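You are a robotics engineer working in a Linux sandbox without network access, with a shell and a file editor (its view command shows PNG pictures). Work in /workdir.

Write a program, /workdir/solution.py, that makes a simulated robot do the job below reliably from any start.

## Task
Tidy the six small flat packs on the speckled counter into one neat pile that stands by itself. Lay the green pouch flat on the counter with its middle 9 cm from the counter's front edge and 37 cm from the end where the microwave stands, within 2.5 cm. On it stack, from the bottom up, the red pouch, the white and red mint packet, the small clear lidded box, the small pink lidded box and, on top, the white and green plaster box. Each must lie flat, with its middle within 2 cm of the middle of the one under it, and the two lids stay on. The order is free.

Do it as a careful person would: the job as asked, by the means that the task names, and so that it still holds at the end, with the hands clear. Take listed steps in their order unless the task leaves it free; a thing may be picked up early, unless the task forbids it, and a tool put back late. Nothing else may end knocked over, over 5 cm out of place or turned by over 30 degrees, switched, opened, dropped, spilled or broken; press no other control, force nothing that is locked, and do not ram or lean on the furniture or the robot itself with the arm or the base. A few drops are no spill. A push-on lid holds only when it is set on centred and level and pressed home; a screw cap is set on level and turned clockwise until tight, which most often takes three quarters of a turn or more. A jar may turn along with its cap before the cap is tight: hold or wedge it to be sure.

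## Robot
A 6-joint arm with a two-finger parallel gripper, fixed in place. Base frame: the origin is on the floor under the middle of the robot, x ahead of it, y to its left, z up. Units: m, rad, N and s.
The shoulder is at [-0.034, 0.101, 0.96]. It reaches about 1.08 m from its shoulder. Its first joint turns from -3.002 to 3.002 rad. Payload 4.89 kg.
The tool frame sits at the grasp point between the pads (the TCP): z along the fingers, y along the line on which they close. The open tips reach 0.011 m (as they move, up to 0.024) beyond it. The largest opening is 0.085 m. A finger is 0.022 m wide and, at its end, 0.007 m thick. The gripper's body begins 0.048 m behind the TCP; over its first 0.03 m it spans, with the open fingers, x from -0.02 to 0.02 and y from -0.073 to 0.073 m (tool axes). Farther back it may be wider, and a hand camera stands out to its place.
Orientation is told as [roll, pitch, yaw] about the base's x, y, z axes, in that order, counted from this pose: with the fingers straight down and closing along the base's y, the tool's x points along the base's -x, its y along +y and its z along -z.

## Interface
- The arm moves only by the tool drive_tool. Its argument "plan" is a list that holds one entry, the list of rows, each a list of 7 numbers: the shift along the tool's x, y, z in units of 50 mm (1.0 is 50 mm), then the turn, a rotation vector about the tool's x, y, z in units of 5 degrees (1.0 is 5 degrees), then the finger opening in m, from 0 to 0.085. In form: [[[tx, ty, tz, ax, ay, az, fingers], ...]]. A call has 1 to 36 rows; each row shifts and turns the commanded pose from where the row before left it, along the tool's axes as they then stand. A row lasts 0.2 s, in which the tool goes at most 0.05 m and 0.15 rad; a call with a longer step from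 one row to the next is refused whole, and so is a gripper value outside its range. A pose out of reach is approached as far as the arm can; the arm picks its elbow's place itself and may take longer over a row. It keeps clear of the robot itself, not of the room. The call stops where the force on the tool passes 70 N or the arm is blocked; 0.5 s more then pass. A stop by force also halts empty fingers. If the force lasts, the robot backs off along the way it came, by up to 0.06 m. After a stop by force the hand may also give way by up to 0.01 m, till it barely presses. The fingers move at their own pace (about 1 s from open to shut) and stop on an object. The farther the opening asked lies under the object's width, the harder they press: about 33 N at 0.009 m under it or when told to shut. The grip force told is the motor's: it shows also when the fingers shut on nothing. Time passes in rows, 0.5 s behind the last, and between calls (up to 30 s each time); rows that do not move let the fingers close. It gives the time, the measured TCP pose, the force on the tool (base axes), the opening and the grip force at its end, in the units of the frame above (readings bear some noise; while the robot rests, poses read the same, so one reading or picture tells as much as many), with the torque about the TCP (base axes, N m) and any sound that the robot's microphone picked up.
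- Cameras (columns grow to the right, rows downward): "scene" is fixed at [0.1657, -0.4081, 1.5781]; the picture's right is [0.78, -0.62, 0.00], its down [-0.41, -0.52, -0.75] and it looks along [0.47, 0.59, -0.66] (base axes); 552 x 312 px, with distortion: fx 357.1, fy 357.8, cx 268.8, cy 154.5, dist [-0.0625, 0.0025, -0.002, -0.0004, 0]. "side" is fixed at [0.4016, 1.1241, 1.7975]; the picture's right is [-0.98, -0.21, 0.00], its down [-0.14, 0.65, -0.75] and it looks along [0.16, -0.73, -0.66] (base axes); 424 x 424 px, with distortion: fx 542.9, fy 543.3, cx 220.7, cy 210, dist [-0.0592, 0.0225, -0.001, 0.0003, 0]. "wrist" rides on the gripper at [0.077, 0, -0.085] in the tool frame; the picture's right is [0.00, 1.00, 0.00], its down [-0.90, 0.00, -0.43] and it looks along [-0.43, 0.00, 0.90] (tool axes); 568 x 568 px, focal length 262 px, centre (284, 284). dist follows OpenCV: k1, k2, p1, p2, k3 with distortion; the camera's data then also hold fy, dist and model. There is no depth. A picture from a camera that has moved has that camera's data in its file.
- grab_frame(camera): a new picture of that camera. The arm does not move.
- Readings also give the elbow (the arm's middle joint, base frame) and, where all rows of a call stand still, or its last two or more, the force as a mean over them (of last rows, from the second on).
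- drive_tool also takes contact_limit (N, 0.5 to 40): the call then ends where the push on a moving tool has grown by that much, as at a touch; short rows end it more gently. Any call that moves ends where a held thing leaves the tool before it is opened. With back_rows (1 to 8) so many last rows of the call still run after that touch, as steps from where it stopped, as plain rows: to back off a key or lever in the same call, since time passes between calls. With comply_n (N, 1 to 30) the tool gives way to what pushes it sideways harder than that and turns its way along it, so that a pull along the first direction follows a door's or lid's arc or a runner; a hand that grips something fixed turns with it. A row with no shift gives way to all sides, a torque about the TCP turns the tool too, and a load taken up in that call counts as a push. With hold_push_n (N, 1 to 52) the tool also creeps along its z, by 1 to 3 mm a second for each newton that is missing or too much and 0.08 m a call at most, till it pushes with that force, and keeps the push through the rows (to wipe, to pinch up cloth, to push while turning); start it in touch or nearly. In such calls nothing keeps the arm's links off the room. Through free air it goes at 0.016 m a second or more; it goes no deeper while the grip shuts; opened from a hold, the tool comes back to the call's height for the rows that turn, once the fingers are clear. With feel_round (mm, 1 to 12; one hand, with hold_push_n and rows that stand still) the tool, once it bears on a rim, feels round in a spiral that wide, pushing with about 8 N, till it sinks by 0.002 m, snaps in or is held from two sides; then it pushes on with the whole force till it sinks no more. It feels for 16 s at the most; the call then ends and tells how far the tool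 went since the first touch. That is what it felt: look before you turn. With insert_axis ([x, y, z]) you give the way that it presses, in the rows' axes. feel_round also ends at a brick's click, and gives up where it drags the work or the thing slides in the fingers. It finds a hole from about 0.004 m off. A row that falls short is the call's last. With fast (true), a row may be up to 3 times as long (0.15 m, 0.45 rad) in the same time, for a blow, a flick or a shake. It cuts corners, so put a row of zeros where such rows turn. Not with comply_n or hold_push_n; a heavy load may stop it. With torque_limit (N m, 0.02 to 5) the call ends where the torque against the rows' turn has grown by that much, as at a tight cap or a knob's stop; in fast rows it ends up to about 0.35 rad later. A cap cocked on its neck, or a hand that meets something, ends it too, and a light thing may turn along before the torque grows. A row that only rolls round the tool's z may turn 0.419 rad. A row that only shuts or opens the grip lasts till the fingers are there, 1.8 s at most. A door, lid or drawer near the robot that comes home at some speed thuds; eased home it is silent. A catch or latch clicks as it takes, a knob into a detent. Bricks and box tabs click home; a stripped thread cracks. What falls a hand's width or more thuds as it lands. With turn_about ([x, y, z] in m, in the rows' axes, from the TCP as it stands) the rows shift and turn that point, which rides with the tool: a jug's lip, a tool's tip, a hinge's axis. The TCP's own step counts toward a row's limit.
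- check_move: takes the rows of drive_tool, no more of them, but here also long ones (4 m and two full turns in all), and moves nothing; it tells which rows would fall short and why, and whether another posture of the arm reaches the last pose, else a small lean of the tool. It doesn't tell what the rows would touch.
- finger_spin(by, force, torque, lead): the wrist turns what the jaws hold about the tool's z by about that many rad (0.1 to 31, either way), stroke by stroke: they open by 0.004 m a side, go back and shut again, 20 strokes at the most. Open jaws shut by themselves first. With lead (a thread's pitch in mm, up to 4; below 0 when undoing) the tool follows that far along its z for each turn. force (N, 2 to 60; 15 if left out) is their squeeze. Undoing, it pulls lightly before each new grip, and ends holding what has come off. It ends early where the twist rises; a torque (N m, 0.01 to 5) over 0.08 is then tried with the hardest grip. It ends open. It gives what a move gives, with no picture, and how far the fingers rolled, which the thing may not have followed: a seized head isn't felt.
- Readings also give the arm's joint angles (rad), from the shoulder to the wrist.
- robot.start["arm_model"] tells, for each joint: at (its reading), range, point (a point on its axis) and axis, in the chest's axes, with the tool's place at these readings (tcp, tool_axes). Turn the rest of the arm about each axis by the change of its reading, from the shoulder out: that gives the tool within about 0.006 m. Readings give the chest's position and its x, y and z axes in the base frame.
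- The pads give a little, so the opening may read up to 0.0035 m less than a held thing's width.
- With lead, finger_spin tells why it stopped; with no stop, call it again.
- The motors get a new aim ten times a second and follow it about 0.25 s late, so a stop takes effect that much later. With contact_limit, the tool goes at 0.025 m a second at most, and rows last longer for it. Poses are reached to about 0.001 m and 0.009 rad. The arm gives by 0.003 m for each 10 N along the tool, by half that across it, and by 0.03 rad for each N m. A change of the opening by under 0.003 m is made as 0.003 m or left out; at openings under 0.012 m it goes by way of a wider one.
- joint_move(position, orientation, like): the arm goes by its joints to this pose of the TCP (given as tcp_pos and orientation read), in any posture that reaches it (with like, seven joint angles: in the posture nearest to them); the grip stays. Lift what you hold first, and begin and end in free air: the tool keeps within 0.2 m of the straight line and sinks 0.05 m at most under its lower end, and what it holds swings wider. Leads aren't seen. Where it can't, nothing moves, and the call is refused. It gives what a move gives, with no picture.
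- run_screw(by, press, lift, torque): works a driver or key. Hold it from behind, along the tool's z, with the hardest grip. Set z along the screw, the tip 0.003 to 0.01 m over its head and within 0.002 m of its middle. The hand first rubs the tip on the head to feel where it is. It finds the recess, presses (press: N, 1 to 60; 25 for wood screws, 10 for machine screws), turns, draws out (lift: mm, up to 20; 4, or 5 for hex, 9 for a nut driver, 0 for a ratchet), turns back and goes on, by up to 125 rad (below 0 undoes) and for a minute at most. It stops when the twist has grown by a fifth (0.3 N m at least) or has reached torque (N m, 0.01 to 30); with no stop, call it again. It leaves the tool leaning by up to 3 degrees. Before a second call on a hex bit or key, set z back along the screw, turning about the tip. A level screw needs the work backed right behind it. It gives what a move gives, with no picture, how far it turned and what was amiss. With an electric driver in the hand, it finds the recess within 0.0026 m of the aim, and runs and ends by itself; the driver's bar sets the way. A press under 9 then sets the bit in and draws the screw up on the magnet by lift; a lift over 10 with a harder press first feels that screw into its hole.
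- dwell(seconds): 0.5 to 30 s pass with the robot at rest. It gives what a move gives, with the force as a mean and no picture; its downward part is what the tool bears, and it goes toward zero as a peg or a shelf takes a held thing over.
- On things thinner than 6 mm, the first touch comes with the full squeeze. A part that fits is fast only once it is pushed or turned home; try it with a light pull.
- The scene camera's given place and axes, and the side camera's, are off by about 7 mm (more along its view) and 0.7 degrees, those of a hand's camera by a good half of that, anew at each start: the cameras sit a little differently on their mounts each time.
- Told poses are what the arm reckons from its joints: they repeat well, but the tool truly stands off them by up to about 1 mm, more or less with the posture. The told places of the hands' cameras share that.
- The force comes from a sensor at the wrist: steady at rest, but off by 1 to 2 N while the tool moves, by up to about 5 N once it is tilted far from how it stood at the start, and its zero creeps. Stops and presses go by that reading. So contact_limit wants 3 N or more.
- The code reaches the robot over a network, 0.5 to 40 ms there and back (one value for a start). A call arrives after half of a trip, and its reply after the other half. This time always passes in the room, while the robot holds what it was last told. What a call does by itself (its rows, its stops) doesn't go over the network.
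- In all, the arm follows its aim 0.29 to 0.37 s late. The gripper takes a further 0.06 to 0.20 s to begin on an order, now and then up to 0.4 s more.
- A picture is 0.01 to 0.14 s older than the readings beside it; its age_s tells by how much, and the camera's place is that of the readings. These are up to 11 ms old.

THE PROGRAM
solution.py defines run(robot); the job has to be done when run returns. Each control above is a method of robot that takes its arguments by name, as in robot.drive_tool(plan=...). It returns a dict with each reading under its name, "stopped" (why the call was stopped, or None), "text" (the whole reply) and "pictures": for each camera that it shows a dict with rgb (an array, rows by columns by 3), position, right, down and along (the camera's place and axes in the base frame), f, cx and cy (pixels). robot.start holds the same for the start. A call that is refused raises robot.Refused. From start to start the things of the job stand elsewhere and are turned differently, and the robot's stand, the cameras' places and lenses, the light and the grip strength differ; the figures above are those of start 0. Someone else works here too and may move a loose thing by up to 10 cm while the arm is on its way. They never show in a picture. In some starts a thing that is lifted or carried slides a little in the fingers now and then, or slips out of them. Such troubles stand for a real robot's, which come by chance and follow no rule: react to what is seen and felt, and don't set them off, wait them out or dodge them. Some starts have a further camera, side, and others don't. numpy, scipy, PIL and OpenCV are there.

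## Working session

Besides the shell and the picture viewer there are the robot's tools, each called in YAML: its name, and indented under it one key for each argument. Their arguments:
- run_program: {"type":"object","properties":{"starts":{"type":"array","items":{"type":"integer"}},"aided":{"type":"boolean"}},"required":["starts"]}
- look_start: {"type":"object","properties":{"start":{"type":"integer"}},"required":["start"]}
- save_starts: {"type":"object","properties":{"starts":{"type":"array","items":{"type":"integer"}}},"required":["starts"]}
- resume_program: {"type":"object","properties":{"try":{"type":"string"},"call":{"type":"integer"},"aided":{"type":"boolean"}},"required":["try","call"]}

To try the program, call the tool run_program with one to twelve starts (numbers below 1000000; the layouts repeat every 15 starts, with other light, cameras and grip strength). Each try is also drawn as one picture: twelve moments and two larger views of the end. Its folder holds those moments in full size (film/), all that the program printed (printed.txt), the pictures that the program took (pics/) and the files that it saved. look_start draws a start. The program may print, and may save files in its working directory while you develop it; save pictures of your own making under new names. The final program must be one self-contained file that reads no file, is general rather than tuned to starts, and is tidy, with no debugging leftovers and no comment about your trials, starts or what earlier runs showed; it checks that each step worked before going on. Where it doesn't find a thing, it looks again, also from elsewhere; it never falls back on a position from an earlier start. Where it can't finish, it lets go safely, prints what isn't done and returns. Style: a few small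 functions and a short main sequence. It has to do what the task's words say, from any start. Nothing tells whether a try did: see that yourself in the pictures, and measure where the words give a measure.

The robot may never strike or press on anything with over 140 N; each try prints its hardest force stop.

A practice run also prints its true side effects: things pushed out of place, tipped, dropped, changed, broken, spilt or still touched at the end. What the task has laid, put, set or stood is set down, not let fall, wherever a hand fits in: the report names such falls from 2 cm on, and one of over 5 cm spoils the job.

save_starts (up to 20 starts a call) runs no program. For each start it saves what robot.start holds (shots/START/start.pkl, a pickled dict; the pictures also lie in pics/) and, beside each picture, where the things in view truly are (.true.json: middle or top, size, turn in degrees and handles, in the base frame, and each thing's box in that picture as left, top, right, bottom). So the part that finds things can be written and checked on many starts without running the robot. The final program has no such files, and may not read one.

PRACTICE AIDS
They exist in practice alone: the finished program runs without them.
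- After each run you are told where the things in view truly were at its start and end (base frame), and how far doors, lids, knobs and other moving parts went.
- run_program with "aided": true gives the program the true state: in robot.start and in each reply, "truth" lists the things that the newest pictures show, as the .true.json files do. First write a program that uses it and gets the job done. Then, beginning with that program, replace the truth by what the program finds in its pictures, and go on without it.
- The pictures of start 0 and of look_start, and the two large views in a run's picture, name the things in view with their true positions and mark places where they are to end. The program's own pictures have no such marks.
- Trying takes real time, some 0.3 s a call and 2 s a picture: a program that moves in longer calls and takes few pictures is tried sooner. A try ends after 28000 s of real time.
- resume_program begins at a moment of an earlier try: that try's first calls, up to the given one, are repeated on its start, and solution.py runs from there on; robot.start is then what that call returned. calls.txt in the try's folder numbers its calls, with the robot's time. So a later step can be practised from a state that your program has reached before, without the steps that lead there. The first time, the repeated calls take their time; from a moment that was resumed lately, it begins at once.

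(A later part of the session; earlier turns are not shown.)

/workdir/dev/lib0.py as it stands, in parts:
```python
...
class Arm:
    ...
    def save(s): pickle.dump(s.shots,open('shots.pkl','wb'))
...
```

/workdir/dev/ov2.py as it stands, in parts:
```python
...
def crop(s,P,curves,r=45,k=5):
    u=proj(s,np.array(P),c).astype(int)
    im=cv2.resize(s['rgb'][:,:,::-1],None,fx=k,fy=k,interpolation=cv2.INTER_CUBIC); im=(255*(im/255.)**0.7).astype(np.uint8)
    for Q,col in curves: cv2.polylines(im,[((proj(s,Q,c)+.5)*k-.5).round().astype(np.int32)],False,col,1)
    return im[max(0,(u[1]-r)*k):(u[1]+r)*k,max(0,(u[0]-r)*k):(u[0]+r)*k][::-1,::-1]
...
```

run_program:
  starts: [412,413,414,415,416,417,418,419,420,421,422,423]

```text
start 412: the program ran to its end; ended at 560 s after 363 calls; force stops 0; side effects: none; picture: runs/036_start412/film.png
truly, at the start (base frame, m): kelp pouch middle [0.727, 0.545, 0.853], turned -180.0 degrees; chilli pouch middle [0.714, 0.351, 0.853], turned -180.0 degrees; mint packet middle [0.625, 0.069, 0.854], turned 90.0 degrees; food box middle [0.67, -0.07, 0.864], turned -180.0 degrees; food box middle [0.67, -0.2, 0.861], turned -180.0 degrees; food box lid middle [0.67, -0.07, 0.882], turned -180.0 degrees; plaster box middle [0.808, -0.122, 0.859], turned -107.0 degrees; food box lid middle [0.67, -0.2, 0.876], turned -180.0 degrees; microwave time dial middle [0.771, 0.142, 1.007], turned to -0.0 degrees (shut 0.0, open 330.0); air fryer temperature dial middle [0.866, -0.095, 1.08], turned to 0.0 degrees (shut 0.0, open 270.0); air fryer timer dial middle [0.866, -0.185, 1.08], turned to 0.0 degrees (shut 0.0, open 270.0); microwave start button middle [0.78, 0.12, 0.899], slid to -0.0 (shut 0.0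, open 0.002); microwave stop button middle [0.78, 0.164, 0.899], slid to -0.0 (shut 0.0, open 0.002); toaster cancel button middle [0.653, -0.355, 0.888], slid to -0.0 (shut 0.0, open 0.002); toaster lever middle [0.759, -0.385, 0.976], slid to -0.0 (shut 0.0, open 0.076); air fryer basket middle [0.936, -0.14, 0.938], slid to 0.0 (shut 0.0, open 0.195)
truly, at the end (base frame, m): kelp pouch middle [0.679, 0.231, 0.853], turned -90.0 degrees; chilli pouch middle [0.68, 0.23, 0.86], turned -90.0 degrees; mint packet middle [0.68, 0.23, 0.868], turned 89.0 degrees; food box middle [0.678, 0.231, 0.886], turned -180.0 degrees; food box middle [0.678, 0.232, 0.919], turned 180.0 degrees; food box lid middle [0.678, 0.231, 0.904], turned -180.0 degrees; plaster box middle [0.679, 0.231, 0.947], turned -91.0 degrees; food box lid middle [0.678, 0.232, 0.934], turned 180.0 degrees; microwave time dial middle [0.771, 0.142, 1.007], turned to -0.0 degrees (shut 0.0, open 330.0); microwave stop button middle [0.78, 0.164, 0.899], slid to -0.0 (shut 0.0, open 0.002); microwave door middle [0.796, 0.386, 1.001], turned to 0.0 degrees (shut 0.0, open 100.0); microwave start button middle [0.78, 0.12, 0.899], slid to -0.0 (shut 0.0, open 0.002); counter second drawer middle [0.795, 0.15, 0.724], slid to 0.0 (shut 0.0, open 0.37); microwave turntable middle [0.976, 0.378, 0.898], turned to 0.0 degrees (shut 0.0, open 90.0); air fryer temperature dial middle [0.866, -0.095, 1.08], turned to 0.0 degrees (shut 0.0, open 270.0); counter first drawer middle [0.795, 0.45, 0.724], slid to 0.0 (shut 0.0, open 0.37)
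truly, parts that move: microwave time dial turns from 0 (shut) to 330 (open) degrees: -0 at the start, -0 to -0 on the way, -0 at the end; air fryer temperature dial turns from 0 (shut) to 270 (open) degrees: 0 at the start, 0 to 0 on the way, 0 at the end; air fryer timer dial turns from 0 (shut) to 270 (open) degrees: 0 at the start, 0 to 0 on the way, 0 at the end; microwave start button slides from 0 (shut) to 2 (open) mm: -0 at the start, -0 to -0 on the way, -0 at the end; microwave stop button slides from 0 (shut) to 2 (open) mm: -0 at the start, -0 to -0 on the way, -0 at the end; toaster cancel button slides from 0 (shut) to 2 (open) mm: -0 at the start, -0 to -0 on the way, -0 at the end; toaster lever slides from 0 (shut) to 76 (open) mm: -0 at the start, -0 to -0 on the way, -0 at the end; air fryer basket slides from 0 (shut) to 195 (open) mm: 0 at the start, 0 to 0 on the way, 0 at the end
The pile is complete.

start 413: the program ran to its end; ended at 499 s after 316 calls; force stops 0; side effects: none; picture: runs/036_start413/film.png
truly, at the start (base frame, m): kelp pouch middle [0.707, 0.547, 0.853], turned -180.0 degrees; chilli pouch middle [0.675, 0.395, 0.853], turned -180.0 degrees; mint packet middle [0.649, 0.061, 0.854], turned 90.0 degrees; food box middle [0.67, -0.07, 0.864], turned -180.0 degrees; food box middle [0.67, -0.2, 0.861], turned -180.0 degrees; food box lid middle [0.67, -0.07, 0.882], turned -180.0 degrees; plaster box middle [0.828, -0.009, 0.859], turned 79.0 degrees; food box lid middle [0.67, -0.2, 0.876], turned -180.0 degrees; air fryer temperature dial middle [0.866, -0.095, 1.08], turned to 0.0 degrees (shut 0.0, open 270.0); air fryer timer dial middle [0.866, -0.185, 1.08], turned to 0.0 degrees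 (shut 0.0, open 270.0); microwave time dial middle [0.771, 0.142, 1.007], turned to -0.0 degrees (shut 0.0, open 330.0); toaster cancel button middle [0.653, -0.355, 0.888], slid to -0.0 (shut 0.0, open 0.002); toaster lever middle [0.759, -0.385, 0.976], slid to -0.0 (shut 0.0, open 0.076); microwave start button middle [0.78, 0.12, 0.899], slid to -0.0 (shut 0.0, open 0.002); toaster browning dial middle [0.65, -0.415, 0.888], turned to 100.0 degrees (shut 0.0, open 250.0); microwave stop button middle [0.78, 0.164, 0.899], slid to -0.0 (shut 0.0, open 0.002)
truly, at the end (base frame, m): kelp pouch middle [0.679, 0.231, 0.853], turned -90.0 degrees; chilli pouch middle [0.679, 0.233, 0.86], turned -90.0 degrees; mint packet middle [0.679, 0.233, 0.868], turned 89.0 degrees; food box middle [0.679, 0.23, 0.886], turned -180.0 degrees; food box middle [0.679, 0.231, 0.919], turned 180.0 degrees; food box lid middle [0.679, 0.23, 0.904], turned -180.0 degrees; plaster box middle [0.68, 0.231, 0.947], turned 90.0 degrees; food box lid middle [0.679, 0.231, 0.934], turned 180.0 degrees; microwave time dial middle [0.771, 0.142, 1.007], turned to -0.0 degrees (shut 0.0, open 330.0); microwave stop button middle [0.78, 0.164, 0.899], slid to -0.0 (shut 0.0, open 0.002); microwave door middle [0.796, 0.386, 1.001], turned to 0.0 degrees (shut 0.0, open 100.0); microwave start button middle [0.78, 0.12, 0.899], slid to -0.0 (shut 0.0, open 0.002); counter second drawer middle [0.795, 0.15, 0.724], slid to 0.0 (shut 0.0, open 0.37); microwave turntable middle [0.976, 0.378, 0.898], turned to 0.0 degrees (shut 0.0, open 90.0); air fryer temperature dial middle [0.866, -0.095, 1.08], turned to 0.0 degrees (shut 0.0, open 270.0); counter first drawer middle [0.795, 0.45, 0.724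], slid to 0.0 (shut 0.0, open 0.37)
truly, parts that move: air fryer temperature dial turns from 0 (shut) to 270 (open) degrees: 0 at the start, 0 to 0 on the way, 0 at the end; air fryer timer dial turns from 0 (shut) to 270 (open) degrees: 0 at the start, 0 to 0 on the way, 0 at the end; microwave time dial turns from 0 (shut) to 330 (open) degrees: -0 at the start, -0 to -0 on the way, -0 at the end; toaster cancel button slides from 0 (shut) to 2 (open) mm: -0 at the start, -0 to -0 on the way, -0 at the end; toaster lever slides from 0 (shut) to 76 (open) mm: -0 at the start, -0 to -0 on the way, -0 at the end; microwave start button slides from 0 (shut) to 2 (open) mm: -0 at the start, -0 to -0 on the way, -0 at the end; toaster browning dial turns from 0 (shut) to 250 (open) degrees: 100 at the start, 100 to 100 on the way, 100 at the end; microwave stop button slides from 0 (shut) to 2 (open) mm: -0 at the start, -0 to -0 on the way, -0 at the end
The pile is complete.

start 414: the program ran to its end; ended at 573 s after 359 calls; force stops 0; side effects: none; picture: runs/036_start414/film.png
truly, at the start (base frame, m): kelp pouch middle [0.687, 0.545, 0.853], turned 180.0 degrees; chilli pouch middle [0.716, 0.393, 0.853], turned 180.0 degrees; mint packet middle [0.64, 0.029, 0.854], turned 90.0 degrees; food box middle [0.67, -0.07, 0.864], turned 180.0 degrees; food box middle [0.67, -0.2, 0.861], turned 180.0 degrees; food box lid middle [0.67, -0.07, 0.882], turned 180.0 degrees; plaster box middle [0.779, -0.005, 0.859], turned -2.0 degrees; food box lid middle [0.67, -0.2, 0.876], turned 180.0 degrees; microwave door middle [0.796, 0.386, 1.001], turned to 0.0 degrees (shut 0.0, open 100.0); microwave time dial middle [0.771, 0.141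, 1.007], turned to -0.0 degrees (shut 0.0, open 330.0); microwave stop button middle [0.78, 0.163, 0.899], slid to -0.0 (shut 0.0, open 0.002)
truly, at the end (base frame, m): kelp pouch middle [0.68, 0.233, 0.853], turned -92.0 degrees; chilli pouch middle [0.68, 0.238, 0.86], turned -93.0 degrees; mint packet middle [0.68, 0.232, 0.868], turned 89.0 degrees; food box middle [0.678, 0.23, 0.886], turned -179.0 degrees; food box middle [0.679, 0.231, 0.919], turned 180.0 degrees; food box lid middle [0.678, 0.23, 0.904], turned -179.0 degrees; plaster box middle [0.679, 0.231, 0.947], turned -90.0 degrees; food box lid middle [0.679, 0.231, 0.934], turned 180.0 degrees; microwave time dial middle [0.771, 0.141, 1.007], turned to -0.0 degrees (shut 0.0, open 330.0); microwave stop button middle [0.78, 0.163, 0.899], slid to -0.0 (shut 0.0, open 0.002); microwave door middle [0.796, 0.386, 1.001], turned to 0.0 degrees (shut 0.0, open 100.0); microwave start button middle [0.78, 0.119, 0.899], slid to -0.0 (shut 0.0, open 0.002); counter second drawer middle [0.795, 0.15, 0.724], slid to 0.0 (shut 0.0, open 0.37); microwave turntable middle [0.977, 0.377, 0.898], turned to 0.0 degrees (shut 0.0, open 90.0); air fryer temperature dial middle [0.866, -0.095, 1.08], turned to 0.0 degrees (shut 0.0, open 270.0); counter first drawer middle [0.795, 0.45, 0.724], slid to 0.0 (shut 0.0, open 0.37)
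truly, parts that move: microwave door turns from 0 (shut) to 100 (open) degrees: 0 at the start, 0 to 0 on the way, 0 at the end; microwave time dial turns from 0 (shut) to 330 (open) degrees: -0 at the start, -0 to -0 on the way, -0 at the end; microwave stop button slides from 0 (shut) to 2 (open) mm: -0 at the start, -0 to -0 on the way, -0 at the end; microwave start button slides from 0 (shut) to 2 (open) mm: -0 at the start, -0 to -0 on the way, -0 at the end; microwave turntable turns from 0 (shut) to 90 (open) degrees: 0 at the start, 0 to 0 on the way, 0 at the end; counter first drawer slides from 0 (shut) to 370 (open) mm: 0 at the start, 0 to 0 on the way, 0 at the end; kimchi fridge dial turns from 0 (shut) to 90 (open) degrees: 0 at the start, 0 to 0 on the way, 0 at the end; counter second drawer slides from 0 (shut) to 370 (open) mm: 0 at the start, 0 to 0 on the way, 0 at the end
Looking again: a move ended early (stopped in row 6: the held thing left the tool; the commanded pose is now the measured one)
The pile is complete.

start 415: the program ran to its end; ended at 595 s after 369 calls; force stops 0; side effects: none; picture: runs/036_start415/film.png
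truly, at the start (base frame, m): kelp pouch middle [0.48, 0.72, 0.853], turned 180.0 degrees; chilli pouch middle [0.515, 0.59, 0.853], turned 180.0 degrees; mint packet middle [0.498, 0.253, 0.854], turned 90.0 degrees; food box middle [0.47, 0.13, 0.864], turned 180.0 degrees; food box middle [0.47, 0.0, 0.861], turned 180.0 degrees; food box lid middle [0.47, 0.13, 0.882], turned 180.0 degrees; plaster box middle [0.65, 0.237, 0.859], turned -28.0 degrees; food box lid middle [0.47, 0.0, 0.876], turned 180.0 degrees; microwave time dial middle [0.571, 0.341, 1.007], turned to -0.0 degrees (shut 0.0, open 330.0); microwave stop button middle [0.58, 0.363, 0.899], slid to -0.0 (shut 0.0, open 0.002); microwave start button middle [0.58, 0.319, 0.899], slid to -0.0 (shut 0.0, open 0.002); microwave door middle [0.596, 0.586, 1.001], turned to 0.0 degrees (shut 0.0, open 100.0); air fryer temperature dial middle [0.666, 0.105, 1.08], turned to 0.0 degrees (shut 0.0, open 270.0)
truly, at the end (base frame, m): kelp pouch middle [0.48, 0.432, 0.853], turned -90.0 degrees; chilli pouch middle [0.478, 0.432, 0.86], turned 90.0 degrees; mint packet middle [0.479, 0.432, 0.868], turned 91.0 degrees; food box middle [0.477, 0.432, 0.886], turned -180.0 degrees; food box middle [0.482, 0.432, 0.919], turned -180.0 degrees; food box lid middle [0.477, 0.432, 0.904], turned -180.0 degrees; plaster box middle [0.48, 0.432, 0.947], turned -90.0 degrees; food box lid middle [0.482, 0.432, 0.934], turned -180.0 degrees; microwave time dial middle [0.571, 0.341, 1.007], turned to -0.0 degrees (shut 0.0, open 330.0); microwave stop button middle [0.58, 0.363, 0.899], slid to -0.0 (shut 0.0, open 0.002); microwave door middle [0.596, 0.586, 1.001], turned to 0.0 degrees (shut 0.0,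 open 100.0); microwave start button middle [0.58, 0.319, 0.899], slid to -0.0 (shut 0.0, open 0.002); counter second drawer middle [0.595, 0.35, 0.724], slid to 0.0 (shut 0.0, open 0.37); microwave turntable middle [0.777, 0.577, 0.898], turned to 0.0 degrees (shut 0.0, open 90.0); air fryer temperature dial middle [0.666, 0.105, 1.08], turned to 0.0 degrees (shut 0.0, open 270.0); counter first drawer middle [0.595, 0.65, 0.724], slid to 0.0 (shut 0.0, open 0.37)
truly, parts that move: microwave time dial turns from 0 (shut) to 330 (open) degrees: -0 at the start, -0 to -0 on the way, -0 at the end; microwave stop button slides from 0 (shut) to 2 (open) mm: -0 at the start, -0 to -0 on the way, -0 at the end; microwave start button slides from 0 (shut) to 2 (open) mm: -0 at the start, -0 to -0 on the way, -0 at the end; microwave door turns from 0 (shut) to 100 (open) degrees: 0 at the start, 0 to 0 on the way, 0 at the end; air fryer temperature dial turns from 0 (shut) to 270 (open) degrees: 0 at the start, 0 to 0 on the way, 0 at the end; microwave turntable turns from 0 (shut) to 90 (open) degrees: 0 at the start, 0 to 0 on the way, 0 at the end; counter second drawer slides from 0 (shut) to 370 (open) mm: 0 at the start, 0 to 0 on the way, 0 at the end; air fryer timer dial turns from 0 (shut) to 270 (open) degrees: 0 at the start, 0 to 0 on the way, 0 at the end
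The pile is complete.

start 416: the program ran to its end; ended at 442 s after 281 calls; force stops 0; side effects: none; picture: runs/036_start416/film.png
truly, at the start (base frame, m): kelp pouch middle [0.662, 0.553, 0.853], turned 180.0 degrees; kitchen counter top [0.688, -0.6, 0.85], turned -90.0 degrees; chilli pouch middle [0.646, 0.417, 0.853], turned 180.0 degrees; mint packet middle [0.645, 0.099, 0.854], turned 90.0 degrees; food box middle [0.67, -0.07, 0.864], turned 180.0 degrees; food box middle [0.67, -0.2, 0.861], turned 180.0 degrees; food box lid middle [0.67, -0.07, 0.882], turned 180.0 degrees; plaster box middle [0.805, 0.024, 0.859], turned -74.0 degrees; food box lid middle [0.67, -0.2, 0.876], turned 180.0 degrees; microwave time dial middle [0.771, 0.141, 1.007], turned to -0.0 degrees (shut 0.0, open 330.0); air fryer temperature dial middle [0.866, -0.095, 1.08], turned to 0.0 degrees (shut 0.0, open 270.0); microwave start button middle [0.78, 0.119, 0.899], slid to -0.0 (shut 0.0, open 0.002); microwave stop button middle [0.78, 0.163, 0.899], slid to -0.0 (shut 0.0, open 0.002); air fryer timer dial middle [0.866, -0.185, 1.08], turned to 0.0 degrees (shut 0.0, open 270.0)
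truly, at the end (base frame, m): kelp pouch middle [0.679, 0.231, 0.853], turned -90.0 degrees; kitchen counter top [0.688, -0.6, 0.85], turned -90.0 degrees; chilli pouch middle [0.678, 0.231, 0.86], turned -90.0 degrees; mint packet middle [0.677, 0.23, 0.868], turned 90.0 degrees; food box middle [0.679, 0.231, 0.886], turned -180.0 degrees; food box middle [0.679, 0.231, 0.919], turned 180.0 degrees; food box lid middle [0.679, 0.231, 0.904], turned -180.0 degrees; plaster box middle [0.678, 0.23, 0.947], turned -90.0 degrees; food box lid middle [0.679, 0.231, 0.934], turned 180.0 degrees; microwave time dial middle [0.771, 0.141, 1.007], turned to -0.0 degrees (shut 0.0, open 330.0); microwave stop button middle [0.78, 0.163, 0.899], slid to -0.0 (shut 0.0, open 0.002); microwave door middle [0.796, 0.386, 1.001], turned to 0.0 degrees (shut 0.0, open 100.0); microwave start button middle [0.78, 0.119, 0.899], slid to -0.0 (shut 0.0, open 0.002); counter second drawer middle [0.795, 0.15, 0.724], slid to 0.0 (shut 0.0, open 0.37); microwave turntable middle [0.977, 0.377, 0.898], turned to 0.0 degrees (shut 0.0, open 90.0); air fryer temperature dial middle [0.866, -0.095, 1.08], turned to 0.0 degrees (shut 0.0, open 270.0)
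truly, parts that move: microwave time dial turns from 0 (shut) to 330 (open) degrees: -0 at the start, -0 to -0 on the way, -0 at the end; air fryer temperature dial turns from 0 (shut) to 270 (open) degrees: 0 at the start, 0 to 0 on the way, 0 at the end; microwave start button slides from 0 (shut) to 2 (open) mm: -0 at the start, -0 to -0 on the way, -0 at the end; microwave stop button slides from 0 (shut) to 2 (open) mm: -0 at the start, -0 to -0 on the way, -0 at the end; air fryer timer dial turns from 0 (shut) to 270 (open) degrees: 0 at the start, 0 to 0 on the way, 0 at the end; air fryer basket slides from 0 (shut) to 195 (open) mm: 0 at the start, 0 to 0 on the way, 0 at the end; toaster cancel button slides from 0 (shut) to 2 (open) mm: -0 at the start, -0 to -0 on the way, -0 at the end; toaster lever slides from 0 (shut) to 76 (open) mm: -0 at the start, -0 to -0 on the way, -0 at the end
The pile is complete.

start 417: the program ran to its end; ended at 523 s after 339 calls; force stops 0; side effects: none; picture: runs/036_start417/film.png
truly, at the start (base frame, m): kelp pouch middle [0.75, 0.553, 0.853], turned 180.0 degrees; kitchen counter top [0.688, -0.6, 0.85], turned -90.0 degrees; chilli pouch middle [0.716, 0.397, 0.853], turned 180.0 degrees; mint packet middle [0.628, 0.127, 0.854], turned 90.0 degrees; food box middle [0.67, -0.07, 0.864], turned 180.0 degrees; food box middle [0.67, -0.2, 0.861], turned 180.0 degrees; food box lid middle [0.67, -0.07, 0.882], turned 180.0 degrees; plaster box middle [0.8, -0.014, 0.859], turned 143.0 degrees; food box lid middle [0.67, -0.2, 0.876], turned 180.0 degrees; microwave door middle [0.796, 0.386, 1.001], turned to 0.0 degrees (shut 0.0, open 100.0)
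truly, at the end (base frame, m): kelp pouch middle [0.681, 0.23, 0.853], turned -90.0 degrees; kitchen counter top [0.688, -0.6, 0.85], turned -90.0 degrees; chilli pouch middle [0.681, 0.23, 0.86], turned -90.0 degrees; mint packet middle [0.679, 0.23, 0.868], turned 91.0 degrees; food box middle [0.679, 0.23, 0.886], turned -179.0 degrees; food box middle [0.678, 0.23, 0.919], turned 180.0 degrees; food box lid middle [0.679, 0.23, 0.904], turned -179.0 degrees; plaster box middle [0.68, 0.23, 0.947], turned 90.0 degrees; food box lid middle [0.678, 0.23, 0.934], turned 180.0 degrees; microwave time dial middle [0.771, 0.141, 1.007], turned to -0.0 degrees (shut 0.0, open 330.0); microwave stop button middle [0.78, 0.163, 0.899], slid to -0.0 (shut 0.0, open 0.002); microwave door middle [0.796, 0.386, 1.001], turned to 0.0 degrees (shut 0.0, open 100.0); microwave start button middle [0.78, 0.119, 0.899], slid to -0.0 (shut 0.0, open 0.002); counter second drawer middle [0.795, 0.15, 0.724], slid to 0.0 (shut 0.0, open 0.37); microwave turntable middle [0.977, 0.377, 0.898], turned to 0.0 degrees (shut 0.0, open 90.0); air fryer temperature dial middle [0.866, -0.095, 1.08], turned to 0.0 degrees (shut 0.0, open 270.0)
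truly, parts that move: microwave door turns from 0 (shut) to 100 (open) degrees: 0 at the start, 0 to 0 on the way, 0 at the end; microwave time dial turns from 0 (shut) to 330 (open) degrees: -0 at the start, -0 to -0 on the way, -0 at the end; microwave stop button slides from 0 (shut) to 2 (open) mm: -0 at the start, -0 to -0 on the way, -0 at the end; microwave turntable turns from 0 (shut) to 90 (open) degrees: 0 at the start, 0 to 0 on the way, 0 at the end; counter first drawer slides from 0 (shut) to 370 (open) mm: 0 at the start, 0 to 0 on the way, 0 at the end; microwave start button slides from 0 (shut) to 2 (open) mm: -0 at the start, -0 to -0 on the way, -0 at the end; kimchi fridge dial turns from 0 (shut) to 90 (open) degrees: 0 at the start, 0 to 0 on the way, 0 at the end; counter second drawer slides from 0 (shut) to 370 (open) mm: 0 at the start, 0 to 0 on the way, 0 at the end
The pile is complete.

start 418: the program ran to its end; ended at 481 s after 306 calls; force stops 0; side effects: none; picture: runs/036_start418/film.png
truly, at the start (base frame, m): kelp pouch middle [0.697, 0.475, 0.853], turned 180.0 degrees; kitchen counter top [0.688, -0.65, 0.85], turned -90.0 degrees; chilli pouch middle [0.679, 0.342, 0.853], turned 180.0 degrees; mint packet middle [0.636, 0.018, 0.854], turned 90.0 degrees; food box middle [0.67, -0.12, 0.864], turned 180.0 degrees; food box middle [0.67, -0.25, 0.861], turned 180.0 degrees; food box lid middle [0.67, -0.12, 0.882], turned 180.0 degrees; plaster box middle [0.829, -0.021, 0.859], turned 180.0 degrees; food box lid middle [0.67, -0.25, 0.876], turned 180.0 degrees
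truly, at the end (base frame, m): kelp pouch middle [0.678, 0.179, 0.853], turned -90.0 degrees; kitchen counter top [0.688, -0.65, 0.85], turned -90.0 degrees; chilli pouch middle [0.679, 0.18, 0.86], turned -90.0 degrees; mint packet middle [0.678, 0.179, 0.868], turned 91.0 degrees; food box middle [0.678, 0.179, 0.886], turned -179.0 degrees; food box middle [0.678, 0.18, 0.919], turned -180.0 degrees; food box lid middle [0.678, 0.179, 0.904], turned -179.0 degrees; plaster box middle [0.679, 0.179, 0.947], turned 88.0 degrees; food box lid middle [0.678, 0.18, 0.934], turned -180.0 degrees; microwave time dial middle [0.771, 0.091, 1.007], turned to -0.0 degrees (shut 0.0, open 330.0); microwave stop button middle [0.78, 0.113, 0.899], slid to -0.0 (shut 0.0, open 0.002); microwave door middle [0.796, 0.336, 1.001], turned to 0.0 degrees (shut 0.0, open 100.0); microwave start button middle [0.78, 0.069, 0.899], slid to -0.0 (shut 0.0, open 0.002); counter second drawer middle [0.795, 0.1, 0.724], slid to 0.0 (shut 0.0, open 0.37); microwave turntable middle [0.977, 0.327, 0.898], turned to 0.0 degrees (shut 0.0, open 90.0); air fryer temperature dial middle [0.866, -0.145, 1.08], turned to 0.0 degrees (shut 0.0, open 270.0)
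truly, parts that move: microwave door turns from 0 (shut) to 100 (open) degrees: 0 at the start, 0 to 0 on the way, 0 at the end; microwave time dial turns from 0 (shut) to 330 (open) degrees: -0 at the start, -0 to -0 on the way, -0 at the end; microwave stop button slides from 0 (shut) to 2 (open) mm: -0 at the start, -0 to -0 on the way, -0 at the end; microwave start button slides from 0 (shut) to 2 (open) mm: -0 at the start, -0 to -0 on the way, -0 at the end; microwave turntable turns from 0 (shut) to 90 (open) degrees: 0 at the start, 0 to 0 on the way, 0 at the end; counter first drawer slides from 0 (shut) to 370 (open) mm: 0 at the start, 0 to 0 on the way, 0 at the end; kimchi fridge dial turns from 0 (shut) to 90 (open) degrees: 0 at the start, 0 to 0 on the way, 0 at the end; counter second drawer slides from 0 (shut) to 370 (open) mm: 0 at the start, 0 to 0 on the way, 0 at the end
The pile is complete.

start 419: the program ran to its end; ended at 530 s after 332 calls; force stops 0; side effects: none; picture: runs/036_start419/film.png
truly, at the start (base frame, m): kelp pouch middle [0.695, 0.477, 0.853], turned 180.0 degrees; chilli pouch middle [0.73, 0.303, 0.853], turned 180.0 degrees; mint packet middle [0.635, 0.062, 0.854], turned 90.0 degrees; food box middle [0.67, -0.12, 0.864], turned 180.0 degrees; food box middle [0.67, -0.25, 0.861], turned 180.0 degrees; food box lid middle [0.67, -0.12, 0.882], turned 180.0 degrees; plaster box middle [0.795, -0.243, 0.859], turned -123.0 degrees; food box lid middle [0.67, -0.25, 0.876], turned 180.0 degrees
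truly, at the end (base frame, m): kelp pouch middle [0.679, 0.179, 0.853], turned -90.0 degrees; chilli pouch middle [0.679, 0.179, 0.86], turned -90.0 degrees; mint packet middle [0.678, 0.179, 0.868], turned 91.0 degrees; food box middle [0.678, 0.179, 0.886], turned -180.0 degrees; food box middle [0.677, 0.179, 0.919], turned 180.0 degrees; food box lid middle [0.678, 0.179, 0.904], turned -180.0 degrees; plaster box middle [0.679, 0.179, 0.947], turned -91.0 degrees; food box lid middle [0.677, 0.179, 0.934], turned 180.0 degrees; microwave time dial middle [0.771, 0.091, 1.007], turned to -0.0 degrees (shut 0.0, open 330.0); microwave stop button middle [0.78, 0.113, 0.899], slid to -0.0 (shut 0.0, open 0.002); microwave door middle [0.796, 0.336, 1.001], turned to 0.0 degrees (shut 0.0, open 100.0); microwave start button middle [0.78, 0.069, 0.899], slid to -0.0 (shut 0.0, open 0.002); counter second drawer middle [0.795, 0.1, 0.724], slid to 0.0 (shut 0.0, open 0.37); microwave turntable middle [0.977, 0.327, 0.898], turned to 0.0 degrees (shut 0.0, open 90.0); air fryer temperature dial middle [0.866, -0.145, 1.08], turned to 0.0 degrees (shut 0.0, open 270.0); counter first drawer middle [0.795, 0.4, 0.724], slid to 0.0 (shut 0.0, open 0.37)
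truly, parts that move: microwave door turns from 0 (shut) to 100 (open) degrees: 0 at the start, 0 to 0 on the way, 0 at the end; microwave time dial turns from 0 (shut) to 330 (open) degrees: -0 at the start, -0 to -0 on the way, -0 at the end; microwave stop button slides from 0 (shut) to 2 (open) mm: -0 at the start, -0 to -0 on the way, -0 at the end; microwave turntable turns from 0 (shut) to 90 (open) degrees: 0 at the start, 0 to 0 on the way, 0 at the end; counter first drawer slides from 0 (shut) to 370 (open) mm: 0 at the start, 0 to 0 on the way, 0 at the end; microwave start button slides from 0 (shut) to 2 (open) mm: -0 at the start, -0 to -0 on the way, -0 at the end; kimchi fridge dial turns from 0 (shut) to 90 (open) degrees: 0 at the start, 0 to 0 on the way, 0 at the end; counter second drawer slides from 0 (shut) to 370 (open) mm: 0 at the start, 0 to 0 on the way, 0 at the end
The pile is complete.

start 420: the program ran to its end; ended at 543 s after 340 calls; force stops 0; side effects: none; picture: runs/036_start420/film.png
truly, at the start (base frame, m): kelp pouch middle [0.661, 0.512, 0.853], turned -180.0 degrees; chilli pouch middle [0.653, 0.357, 0.853], turned -180.0 degrees; mint packet middle [0.596, 0.11, 0.854], turned 90.0 degrees; food box middle [0.62, -0.07, 0.864], turned -180.0 degrees; food box middle [0.62, -0.2, 0.861], turned -180.0 degrees; food box lid middle [0.62, -0.07, 0.882], turned -180.0 degrees; plaster box middle [0.741, 0.013, 0.859], turned 45.0 degrees; food box lid middle [0.62, -0.2, 0.876], turned -180.0 degrees; microwave time dial middle [0.721, 0.142, 1.007], turned to -0.0 degrees (shut 0.0, open 330.0); microwave start button middle [0.73, 0.12, 0.899], slid to -0.0 (shut 0.0, open 0.002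); microwave stop button middle [0.73, 0.164, 0.899], slid to -0.0 (shut 0.0, open 0.002); microwave door middle [0.746, 0.386, 1.001], turned to 0.0 degrees (shut 0.0, open 100.0); air fryer temperature dial middle [0.816, -0.095, 1.08], turned to 0.0 degrees (shut 0.0, open 270.0); air fryer timer dial middle [0.816, -0.185, 1.08], turned to 0.0 degrees (shut 0.0, open 270.0)
truly, at the end (base frame, m): kelp pouch middle [0.629, 0.229, 0.853], turned -90.0 degrees; chilli pouch middle [0.629, 0.23, 0.86], turned -90.0 degrees; mint packet middle [0.629, 0.23, 0.868], turned 90.0 degrees; food box middle [0.626, 0.23, 0.886], turned -179.0 degrees; food box middle [0.628, 0.23, 0.919], turned -180.0 degrees; food box lid middle [0.626, 0.23, 0.904], turned -179.0 degrees; plaster box middle [0.63, 0.23, 0.947], turned -1.0 degrees; food box lid middle [0.628, 0.23, 0.934], turned -180.0 degrees; microwave time dial middle [0.721, 0.142, 1.007], turned to -0.0 degrees (shut 0.0, open 330.0); microwave stop button middle [0.73, 0.164, 0.899], slid to -0.0 (shut 0.0, open 0.002); microwave door middle [0.746, 0.386, 1.001], turned to 0.0 degrees (shut 0.0, open 100.0); microwave start button middle [0.73, 0.12, 0.899], slid to -0.0 (shut 0.0, open 0.002); counter second drawer middle [0.745, 0.15, 0.724], slid to 0.0 (shut 0.0, open 0.37); microwave turntable middle [0.926, 0.378, 0.898], turned to 0.0 degrees (shut 0.0, open 90.0); air fryer temperature dial middle [0.816, -0.095, 1.08], turned to 0.0 degrees (shut 0.0, open 270.0); counter first drawer middle [0.745, 0.45, 0.724], slid to 0.0 (shut 0.0, open 0.37)
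truly, parts that move: microwave time dial turns from 0 (shut) to 330 (open) degrees: -0 at the start, -0 to -0 on the way, -0 at the end; microwave start button slides from 0 (shut) to 2 (open) mm: -0 at the start, -0 to -0 on the way, -0 at the end; microwave stop button slides from 0 (shut) to 2 (open) mm: -0 at the start, -0 to -0 on the way, -0 at the end; microwave door turns from 0 (shut) to 100 (open) degrees: 0 at the start, 0 to 0 on the way, 0 at the end; air fryer temperature dial turns from 0 (shut) to 270 (open) degrees: 0 at the start, 0 to 0 on the way, 0 at the end; air fryer timer dial turns from 0 (shut) to 270 (open) degrees: 0 at the start, 0 to 0 on the way, 0 at the end; air fryer basket slides from 0 (shut) to 195 (open) mm: 0 at the start, 0 to 0 on the way, 0 at the end; counter second drawer slides from 0 (shut) to 370 (open) mm: 0 at the start, 0 to 0 on the way, 0 at the end
Looking again: the red pouch slipped out of the fingers
The pile is complete.

start 421: the program ran to its end; ended at 572 s after 368 calls; force stops 0; side effects: none; picture: runs/036_start421/film.png
truly, at the start (base frame, m): kelp pouch middle [0.697, 0.507, 0.853], turned 180.0 degrees; chilli pouch middle [0.708, 0.352, 0.853], turned 180.0 degrees; mint packet middle [0.741, 0.114, 0.854], turned 90.0 degrees; food box middle [0.67, -0.07, 0.864], turned 180.0 degrees; food box middle [0.67, -0.2, 0.861], turned 180.0 degrees; food box lid middle [0.67, -0.07, 0.882], turned 180.0 degrees; plaster box middle [0.831, -0.121, 0.859], turned -115.0 degrees; food box lid middle [0.67, -0.2, 0.876], turned 180.0 degrees; microwave time dial middle [0.771, 0.141, 1.007], turned to -0.0 degrees (shut 0.0, open 330.0); microwave stop button middle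 [0.78, 0.163, 0.899], slid to -0.0 (shut 0.0, open 0.002); microwave start button middle [0.78, 0.119, 0.899], slid to -0.0 (shut 0.0, open 0.002); microwave door middle [0.796, 0.386, 1.001], turned to 0.0 degrees (shut 0.0, open 100.0)
truly, at the end (base frame, m): kelp pouch middle [0.68, 0.23, 0.853], turned -90.0 degrees; chilli pouch middle [0.679, 0.229, 0.86], turned -90.0 degrees; mint packet middle [0.679, 0.23, 0.868], turned 91.0 degrees; food box middle [0.678, 0.23, 0.886], turned 179.0 degrees; food box middle [0.679, 0.23, 0.919], turned 180.0 degrees; food box lid middle [0.678, 0.23, 0.904], turned 179.0 degrees; plaster box middle [0.679, 0.23, 0.947], turned -91.0 degrees; food box lid middle [0.679, 0.23, 0.934], turned 180.0 degrees; microwave time dial middle [0.771, 0.141, 1.007], turned to -0.0 degrees (shut 0.0, open 330.0); microwave stop button middle [0.78, 0.163, 0.899], slid to -0.0 (shut 0.0, open 0.002); microwave door middle [0.796, 0.386, 1.001], turned to 0.0 degrees (shut 0.0, open 100.0); microwave start button middle [0.78, 0.119, 0.899], slid to -0.0 (shut 0.0, open 0.002); counter second drawer middle [0.795, 0.15, 0.724], slid to 0.0 (shut 0.0, open 0.37); microwave turntable middle [0.977, 0.377, 0.898], turned to 0.0 degrees (shut 0.0, open 90.0); air fryer temperature dial middle [0.866, -0.095, 1.08], turned to 0.0 degrees (shut 0.0, open 270.0); counter first drawer middle [0.795, 0.45, 0.724], slid to 0.0 (shut 0.0, open 0.37)
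truly, parts that move: microwave time dial turns from 0 (shut) to 330 (open) degrees: -0 at the start, -0 to -0 on the way, -0 at the end; microwave stop button slides from 0 (shut) to 2 (open) mm: -0 at the start, -0 to -0 on the way, -0 at the end; microwave start button slides from 0 (shut) to 2 (open) mm: -0 at the start, -0 to -0 on the way, -0 at the end; microwave door turns from 0 (shut) to 100 (open) degrees: 0 at the start, 0 to 0 on the way, 0 at the end; air fryer temperature dial turns from 0 (shut) to 270 (open) degrees: 0 at the start, 0 to 0 on the way, 0 at the end; air fryer timer dial turns from 0 (shut) to 270 (open) degrees: 0 at the start, 0 to 0 on the way, 0 at the end; counter second drawer slides from 0 (shut) to 370 (open) mm: 0 at the start, 0 to 0 on the way, 0 at the end; air fryer basket slides from 0 (shut) to 195 (open) mm: 0 at the start, 0 to 0 on the way, 0 at the end
The pile is complete.

start 422: the program ran to its end; ended at 505 s after 336 calls; force stops 0; side effects: none; picture: runs/036_start422/film.png
truly, at the start (base frame, m): kelp pouch middle [0.596, 0.494, 0.853], turned 180.0 degrees; kitchen counter top [0.638, -0.6, 0.85], turned -90.0 degrees; chilli pouch middle [0.602, 0.359, 0.853], turned 180.0 degrees; mint packet middle [0.642, 0.014, 0.854], turned 90.0 degrees; food box middle [0.62, -0.07, 0.864], turned 180.0 degrees; food box middle [0.62, -0.2, 0.861], turned 180.0 degrees; food box lid middle [0.62, -0.07, 0.882], turned 180.0 degrees; plaster box middle [0.671, 0.131, 0.859], turned 93.0 degrees; food box lid middle [0.62, -0.2, 0.876], turned 180.0 degrees; microwave time dial middle [0.721, 0.141, 1.007], turned to -0.0 degrees (shut 0.0, open 330.0); microwave stop button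 middle [0.73, 0.163, 0.899], slid to -0.0 (shut 0.0, open 0.002); microwave start button middle [0.73, 0.119, 0.899], slid to -0.0 (shut 0.0, open 0.002); microwave door middle [0.746, 0.386, 1.001], turned to 0.0 degrees (shut 0.0, open 100.0); air fryer temperature dial middle [0.816, -0.095, 1.08], turned to 0.0 degrees (shut 0.0, open 270.0); air fryer timer dial middle [0.816, -0.185, 1.08], turned to 0.0 degrees (shut 0.0, open 270.0)
truly, at the end (base frame, m): kelp pouch middle [0.631, 0.231, 0.853], turned -90.0 degrees; kitchen counter top [0.638, -0.6, 0.85], turned -90.0 degrees; chilli pouch middle [0.63, 0.23, 0.86], turned -90.0 degrees; mint packet middle [0.629, 0.23, 0.868], turned 90.0 degrees; food box middle [0.627, 0.232, 0.886], turned 180.0 degrees; food box middle [0.63, 0.233, 0.919], turned 180.0 degrees; food box lid middle [0.627, 0.232, 0.904], turned 180.0 degrees; plaster box middle [0.629, 0.232, 0.947], turned 89.0 degrees; food box lid middle [0.63, 0.233, 0.934], turned 180.0 degrees; microwave time dial middle [0.721, 0.141, 1.007], turned to -0.0 degrees (shut 0.0, open 330.0); microwave stop button middle [0.73, 0.163, 0.899], slid to -0.0 (shut 0.0, open 0.002); microwave door middle [0.746, 0.386, 1.001], turned to 0.0 degrees (shut 0.0, open 100.0); microwave start button middle [0.73, 0.119, 0.899], slid to -0.0 (shut 0.0, open 0.002); counter second drawer middle [0.745, 0.15, 0.724], slid to 0.0 (shut 0.0, open 0.37); microwave turntable middle [0.927, 0.377, 0.898], turned to 0.0 degrees (shut 0.0, open 90.0); air fryer temperature dial middle [0.816, -0.095, 1.08], turned to 0.0 degrees (shut 0.0, open 270.0)
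truly, parts that move: microwave time dial turns from 0 (shut) to 330 (open) degrees: -0 at the start, -0 to -0 on the way, -0 at the end; microwave stop button slides from 0 (shut) to 2 (open) mm: -0 at the start, -0 to -0 on the way, -0 at the end; microwave start button slides from 0 (shut) to 2 (open) mm: -0 at the start, -0 to -0 on the way, -0 at the end; microwave door turns from 0 (shut) to 100 (open) degrees: 0 at the start, 0 to 0 on the way, 0 at the end; air fryer temperature dial turns from 0 (shut) to 270 (open) degrees: 0 at the start, 0 to 0 on the way, 0 at the end; air fryer timer dial turns from 0 (shut) to 270 (open) degrees: 0 at the start, 0 to 0 on the way, 0 at the end; counter second drawer slides from 0 (shut) to 370 (open) mm: 0 at the start, 0 to 0 on the way, 0 at the end; microwave turntable turns from 0 (shut) to 90 (open) degrees: 0 at the start, 0 to 0 on the way, 0 at the end
The pile is complete.

start 423: the program ran to its end; ended at 542 s after 344 calls; force stops 0; side effects: none; picture: runs/036_start423/film.png
truly, at the start (base frame, m): kelp pouch middle [0.659, 0.459, 0.853], turned -180.0 degrees; kitchen counter top [0.638, -0.65, 0.85], turned -90.0 degrees; chilli pouch middle [0.636, 0.323, 0.853], turned -180.0 degrees; mint packet middle [0.597, -0.025, 0.854], turned 90.0 degrees; food box middle [0.62, -0.12, 0.864], turned -180.0 degrees; food box middle [0.62, -0.25, 0.861], turned -180.0 degrees; food box lid middle [0.62, -0.12, 0.882], turned -180.0 degrees; plaster box middle [0.742, -0.1, 0.859], turned 35.0 degrees; food box lid middle [0.62, -0.25, 0.876], turned -180.0 degrees; toaster cancel button middle [0.603, -0.405, 0.888], slid to -0.0 (shut 0.0, open 0.002); toaster browning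 dial middle [0.6, -0.465, 0.888], turned to 100.0 degrees (shut 0.0, open 250.0); toaster lever middle [0.709, -0.435, 0.976], slid to -0.0 (shut 0.0, open 0.076); toaster middle [0.74, -0.435, 0.945], turned -90.0 degrees
truly, at the end (base frame, m): kelp pouch middle [0.63, 0.18, 0.853], turned -90.0 degrees; chilli pouch middle [0.63, 0.18, 0.86], turned -90.0 degrees; mint packet middle [0.628, 0.181, 0.868], turned 89.0 degrees; food box middle [0.628, 0.181, 0.886], turned -179.0 degrees; food box middle [0.63, 0.181, 0.919], turned -180.0 degrees; food box lid middle [0.628, 0.181, 0.904], turned -179.0 degrees; plaster box middle [0.629, 0.18, 0.947], turned 90.0 degrees; food box lid middle [0.63, 0.181, 0.934], turned -180.0 degrees; microwave time dial middle [0.721, 0.092, 1.007], turned to -0.0 degrees (shut 0.0, open 330.0); microwave stop button middle [0.73, 0.114, 0.899], slid to -0.0 (shut 0.0, open 0.002); microwave door middle [0.746, 0.336, 1.001], turned to 0.0 degrees (shut 0.0, open 100.0); microwave start button middle [0.73, 0.07, 0.899], slid to -0.0 (shut 0.0, open 0.002); counter second drawer middle [0.745, 0.1, 0.724], slid to 0.0 (shut 0.0, open 0.37); microwave turntable middle [0.926, 0.328, 0.898], turned to 0.0 degrees (shut 0.0, open 90.0); air fryer temperature dial middle [0.816, -0.145, 1.08], turned to 0.0 degrees (shut 0.0, open 270.0); counter first drawer middle [0.745, 0.4, 0.724], slid to 0.0 (shut 0.0, open 0.37)
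truly, parts that move: toaster cancel button slides from 0 (shut) to 2 (open) mm: -0 at the start, -0 to -0 on the way, -0 at the end; toaster browning dial turns from 0 (shut) to 250 (open) degrees: 100 at the start, 100 to 100 on the way, 100 at the end; toaster lever slides from 0 (shut) to 76 (open) mm: -0 at the start, -0 to -0 on the way, -0 at the end; air fryer timer dial turns from 0 (shut) to 270 (open) degrees: 0 at the start, 0 to 0 on the way, 0 at the end; air fryer temperature dial turns from 0 (shut) to 270 (open) degrees: 0 at the start, 0 to 0 on the way, 0 at the end; air fryer basket slides from 0 (shut) to 195 (open) mm: 0 at the start, 0 to 0 on the way, 0 at the end; microwave time dial turns from 0 (shut) to 330 (open) degrees: -0 at the start, -0 to -0 on the way, -0 at the end; microwave start button slides from 0 (shut) to 2 (open) mm: -0 at the start, -0 to -0 on the way, -0 at the end
The pile is complete.
```

```bash
cd /workdir && python - <<'E'
from PIL import Image, ImageDraw
import glob
S=Image.new('RGB',(4*330,3*330))
for i,s in enumerate(range(412,424)):
    f=sorted(glob.glob(f'runs/036_start{s}/pics/*wrist*.png'))[-1]
    im=Image.open(f).convert('RGB').crop((134,60,434,360)).resize((330,330),Image.LANCZOS)
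    ImageDraw.Draw(im).text((4,4),str(s),fill=(255,255,0))
    S.paste(im,(i%4*330,i//4*330))
S.save('v/ends036.png')
E
grep -n -i 'left the tool' runs/036_start414/calls.txt | head; head -3 runs/036_start414/calls.txt; cmp solution.py dev/good4.py && cmp solution.py runs/036_start423/solution.py && echo same
```

```text
1 1.5 s drive_tool
2 2.3 s drive_tool
3 2.3 s grab_frame
same
```

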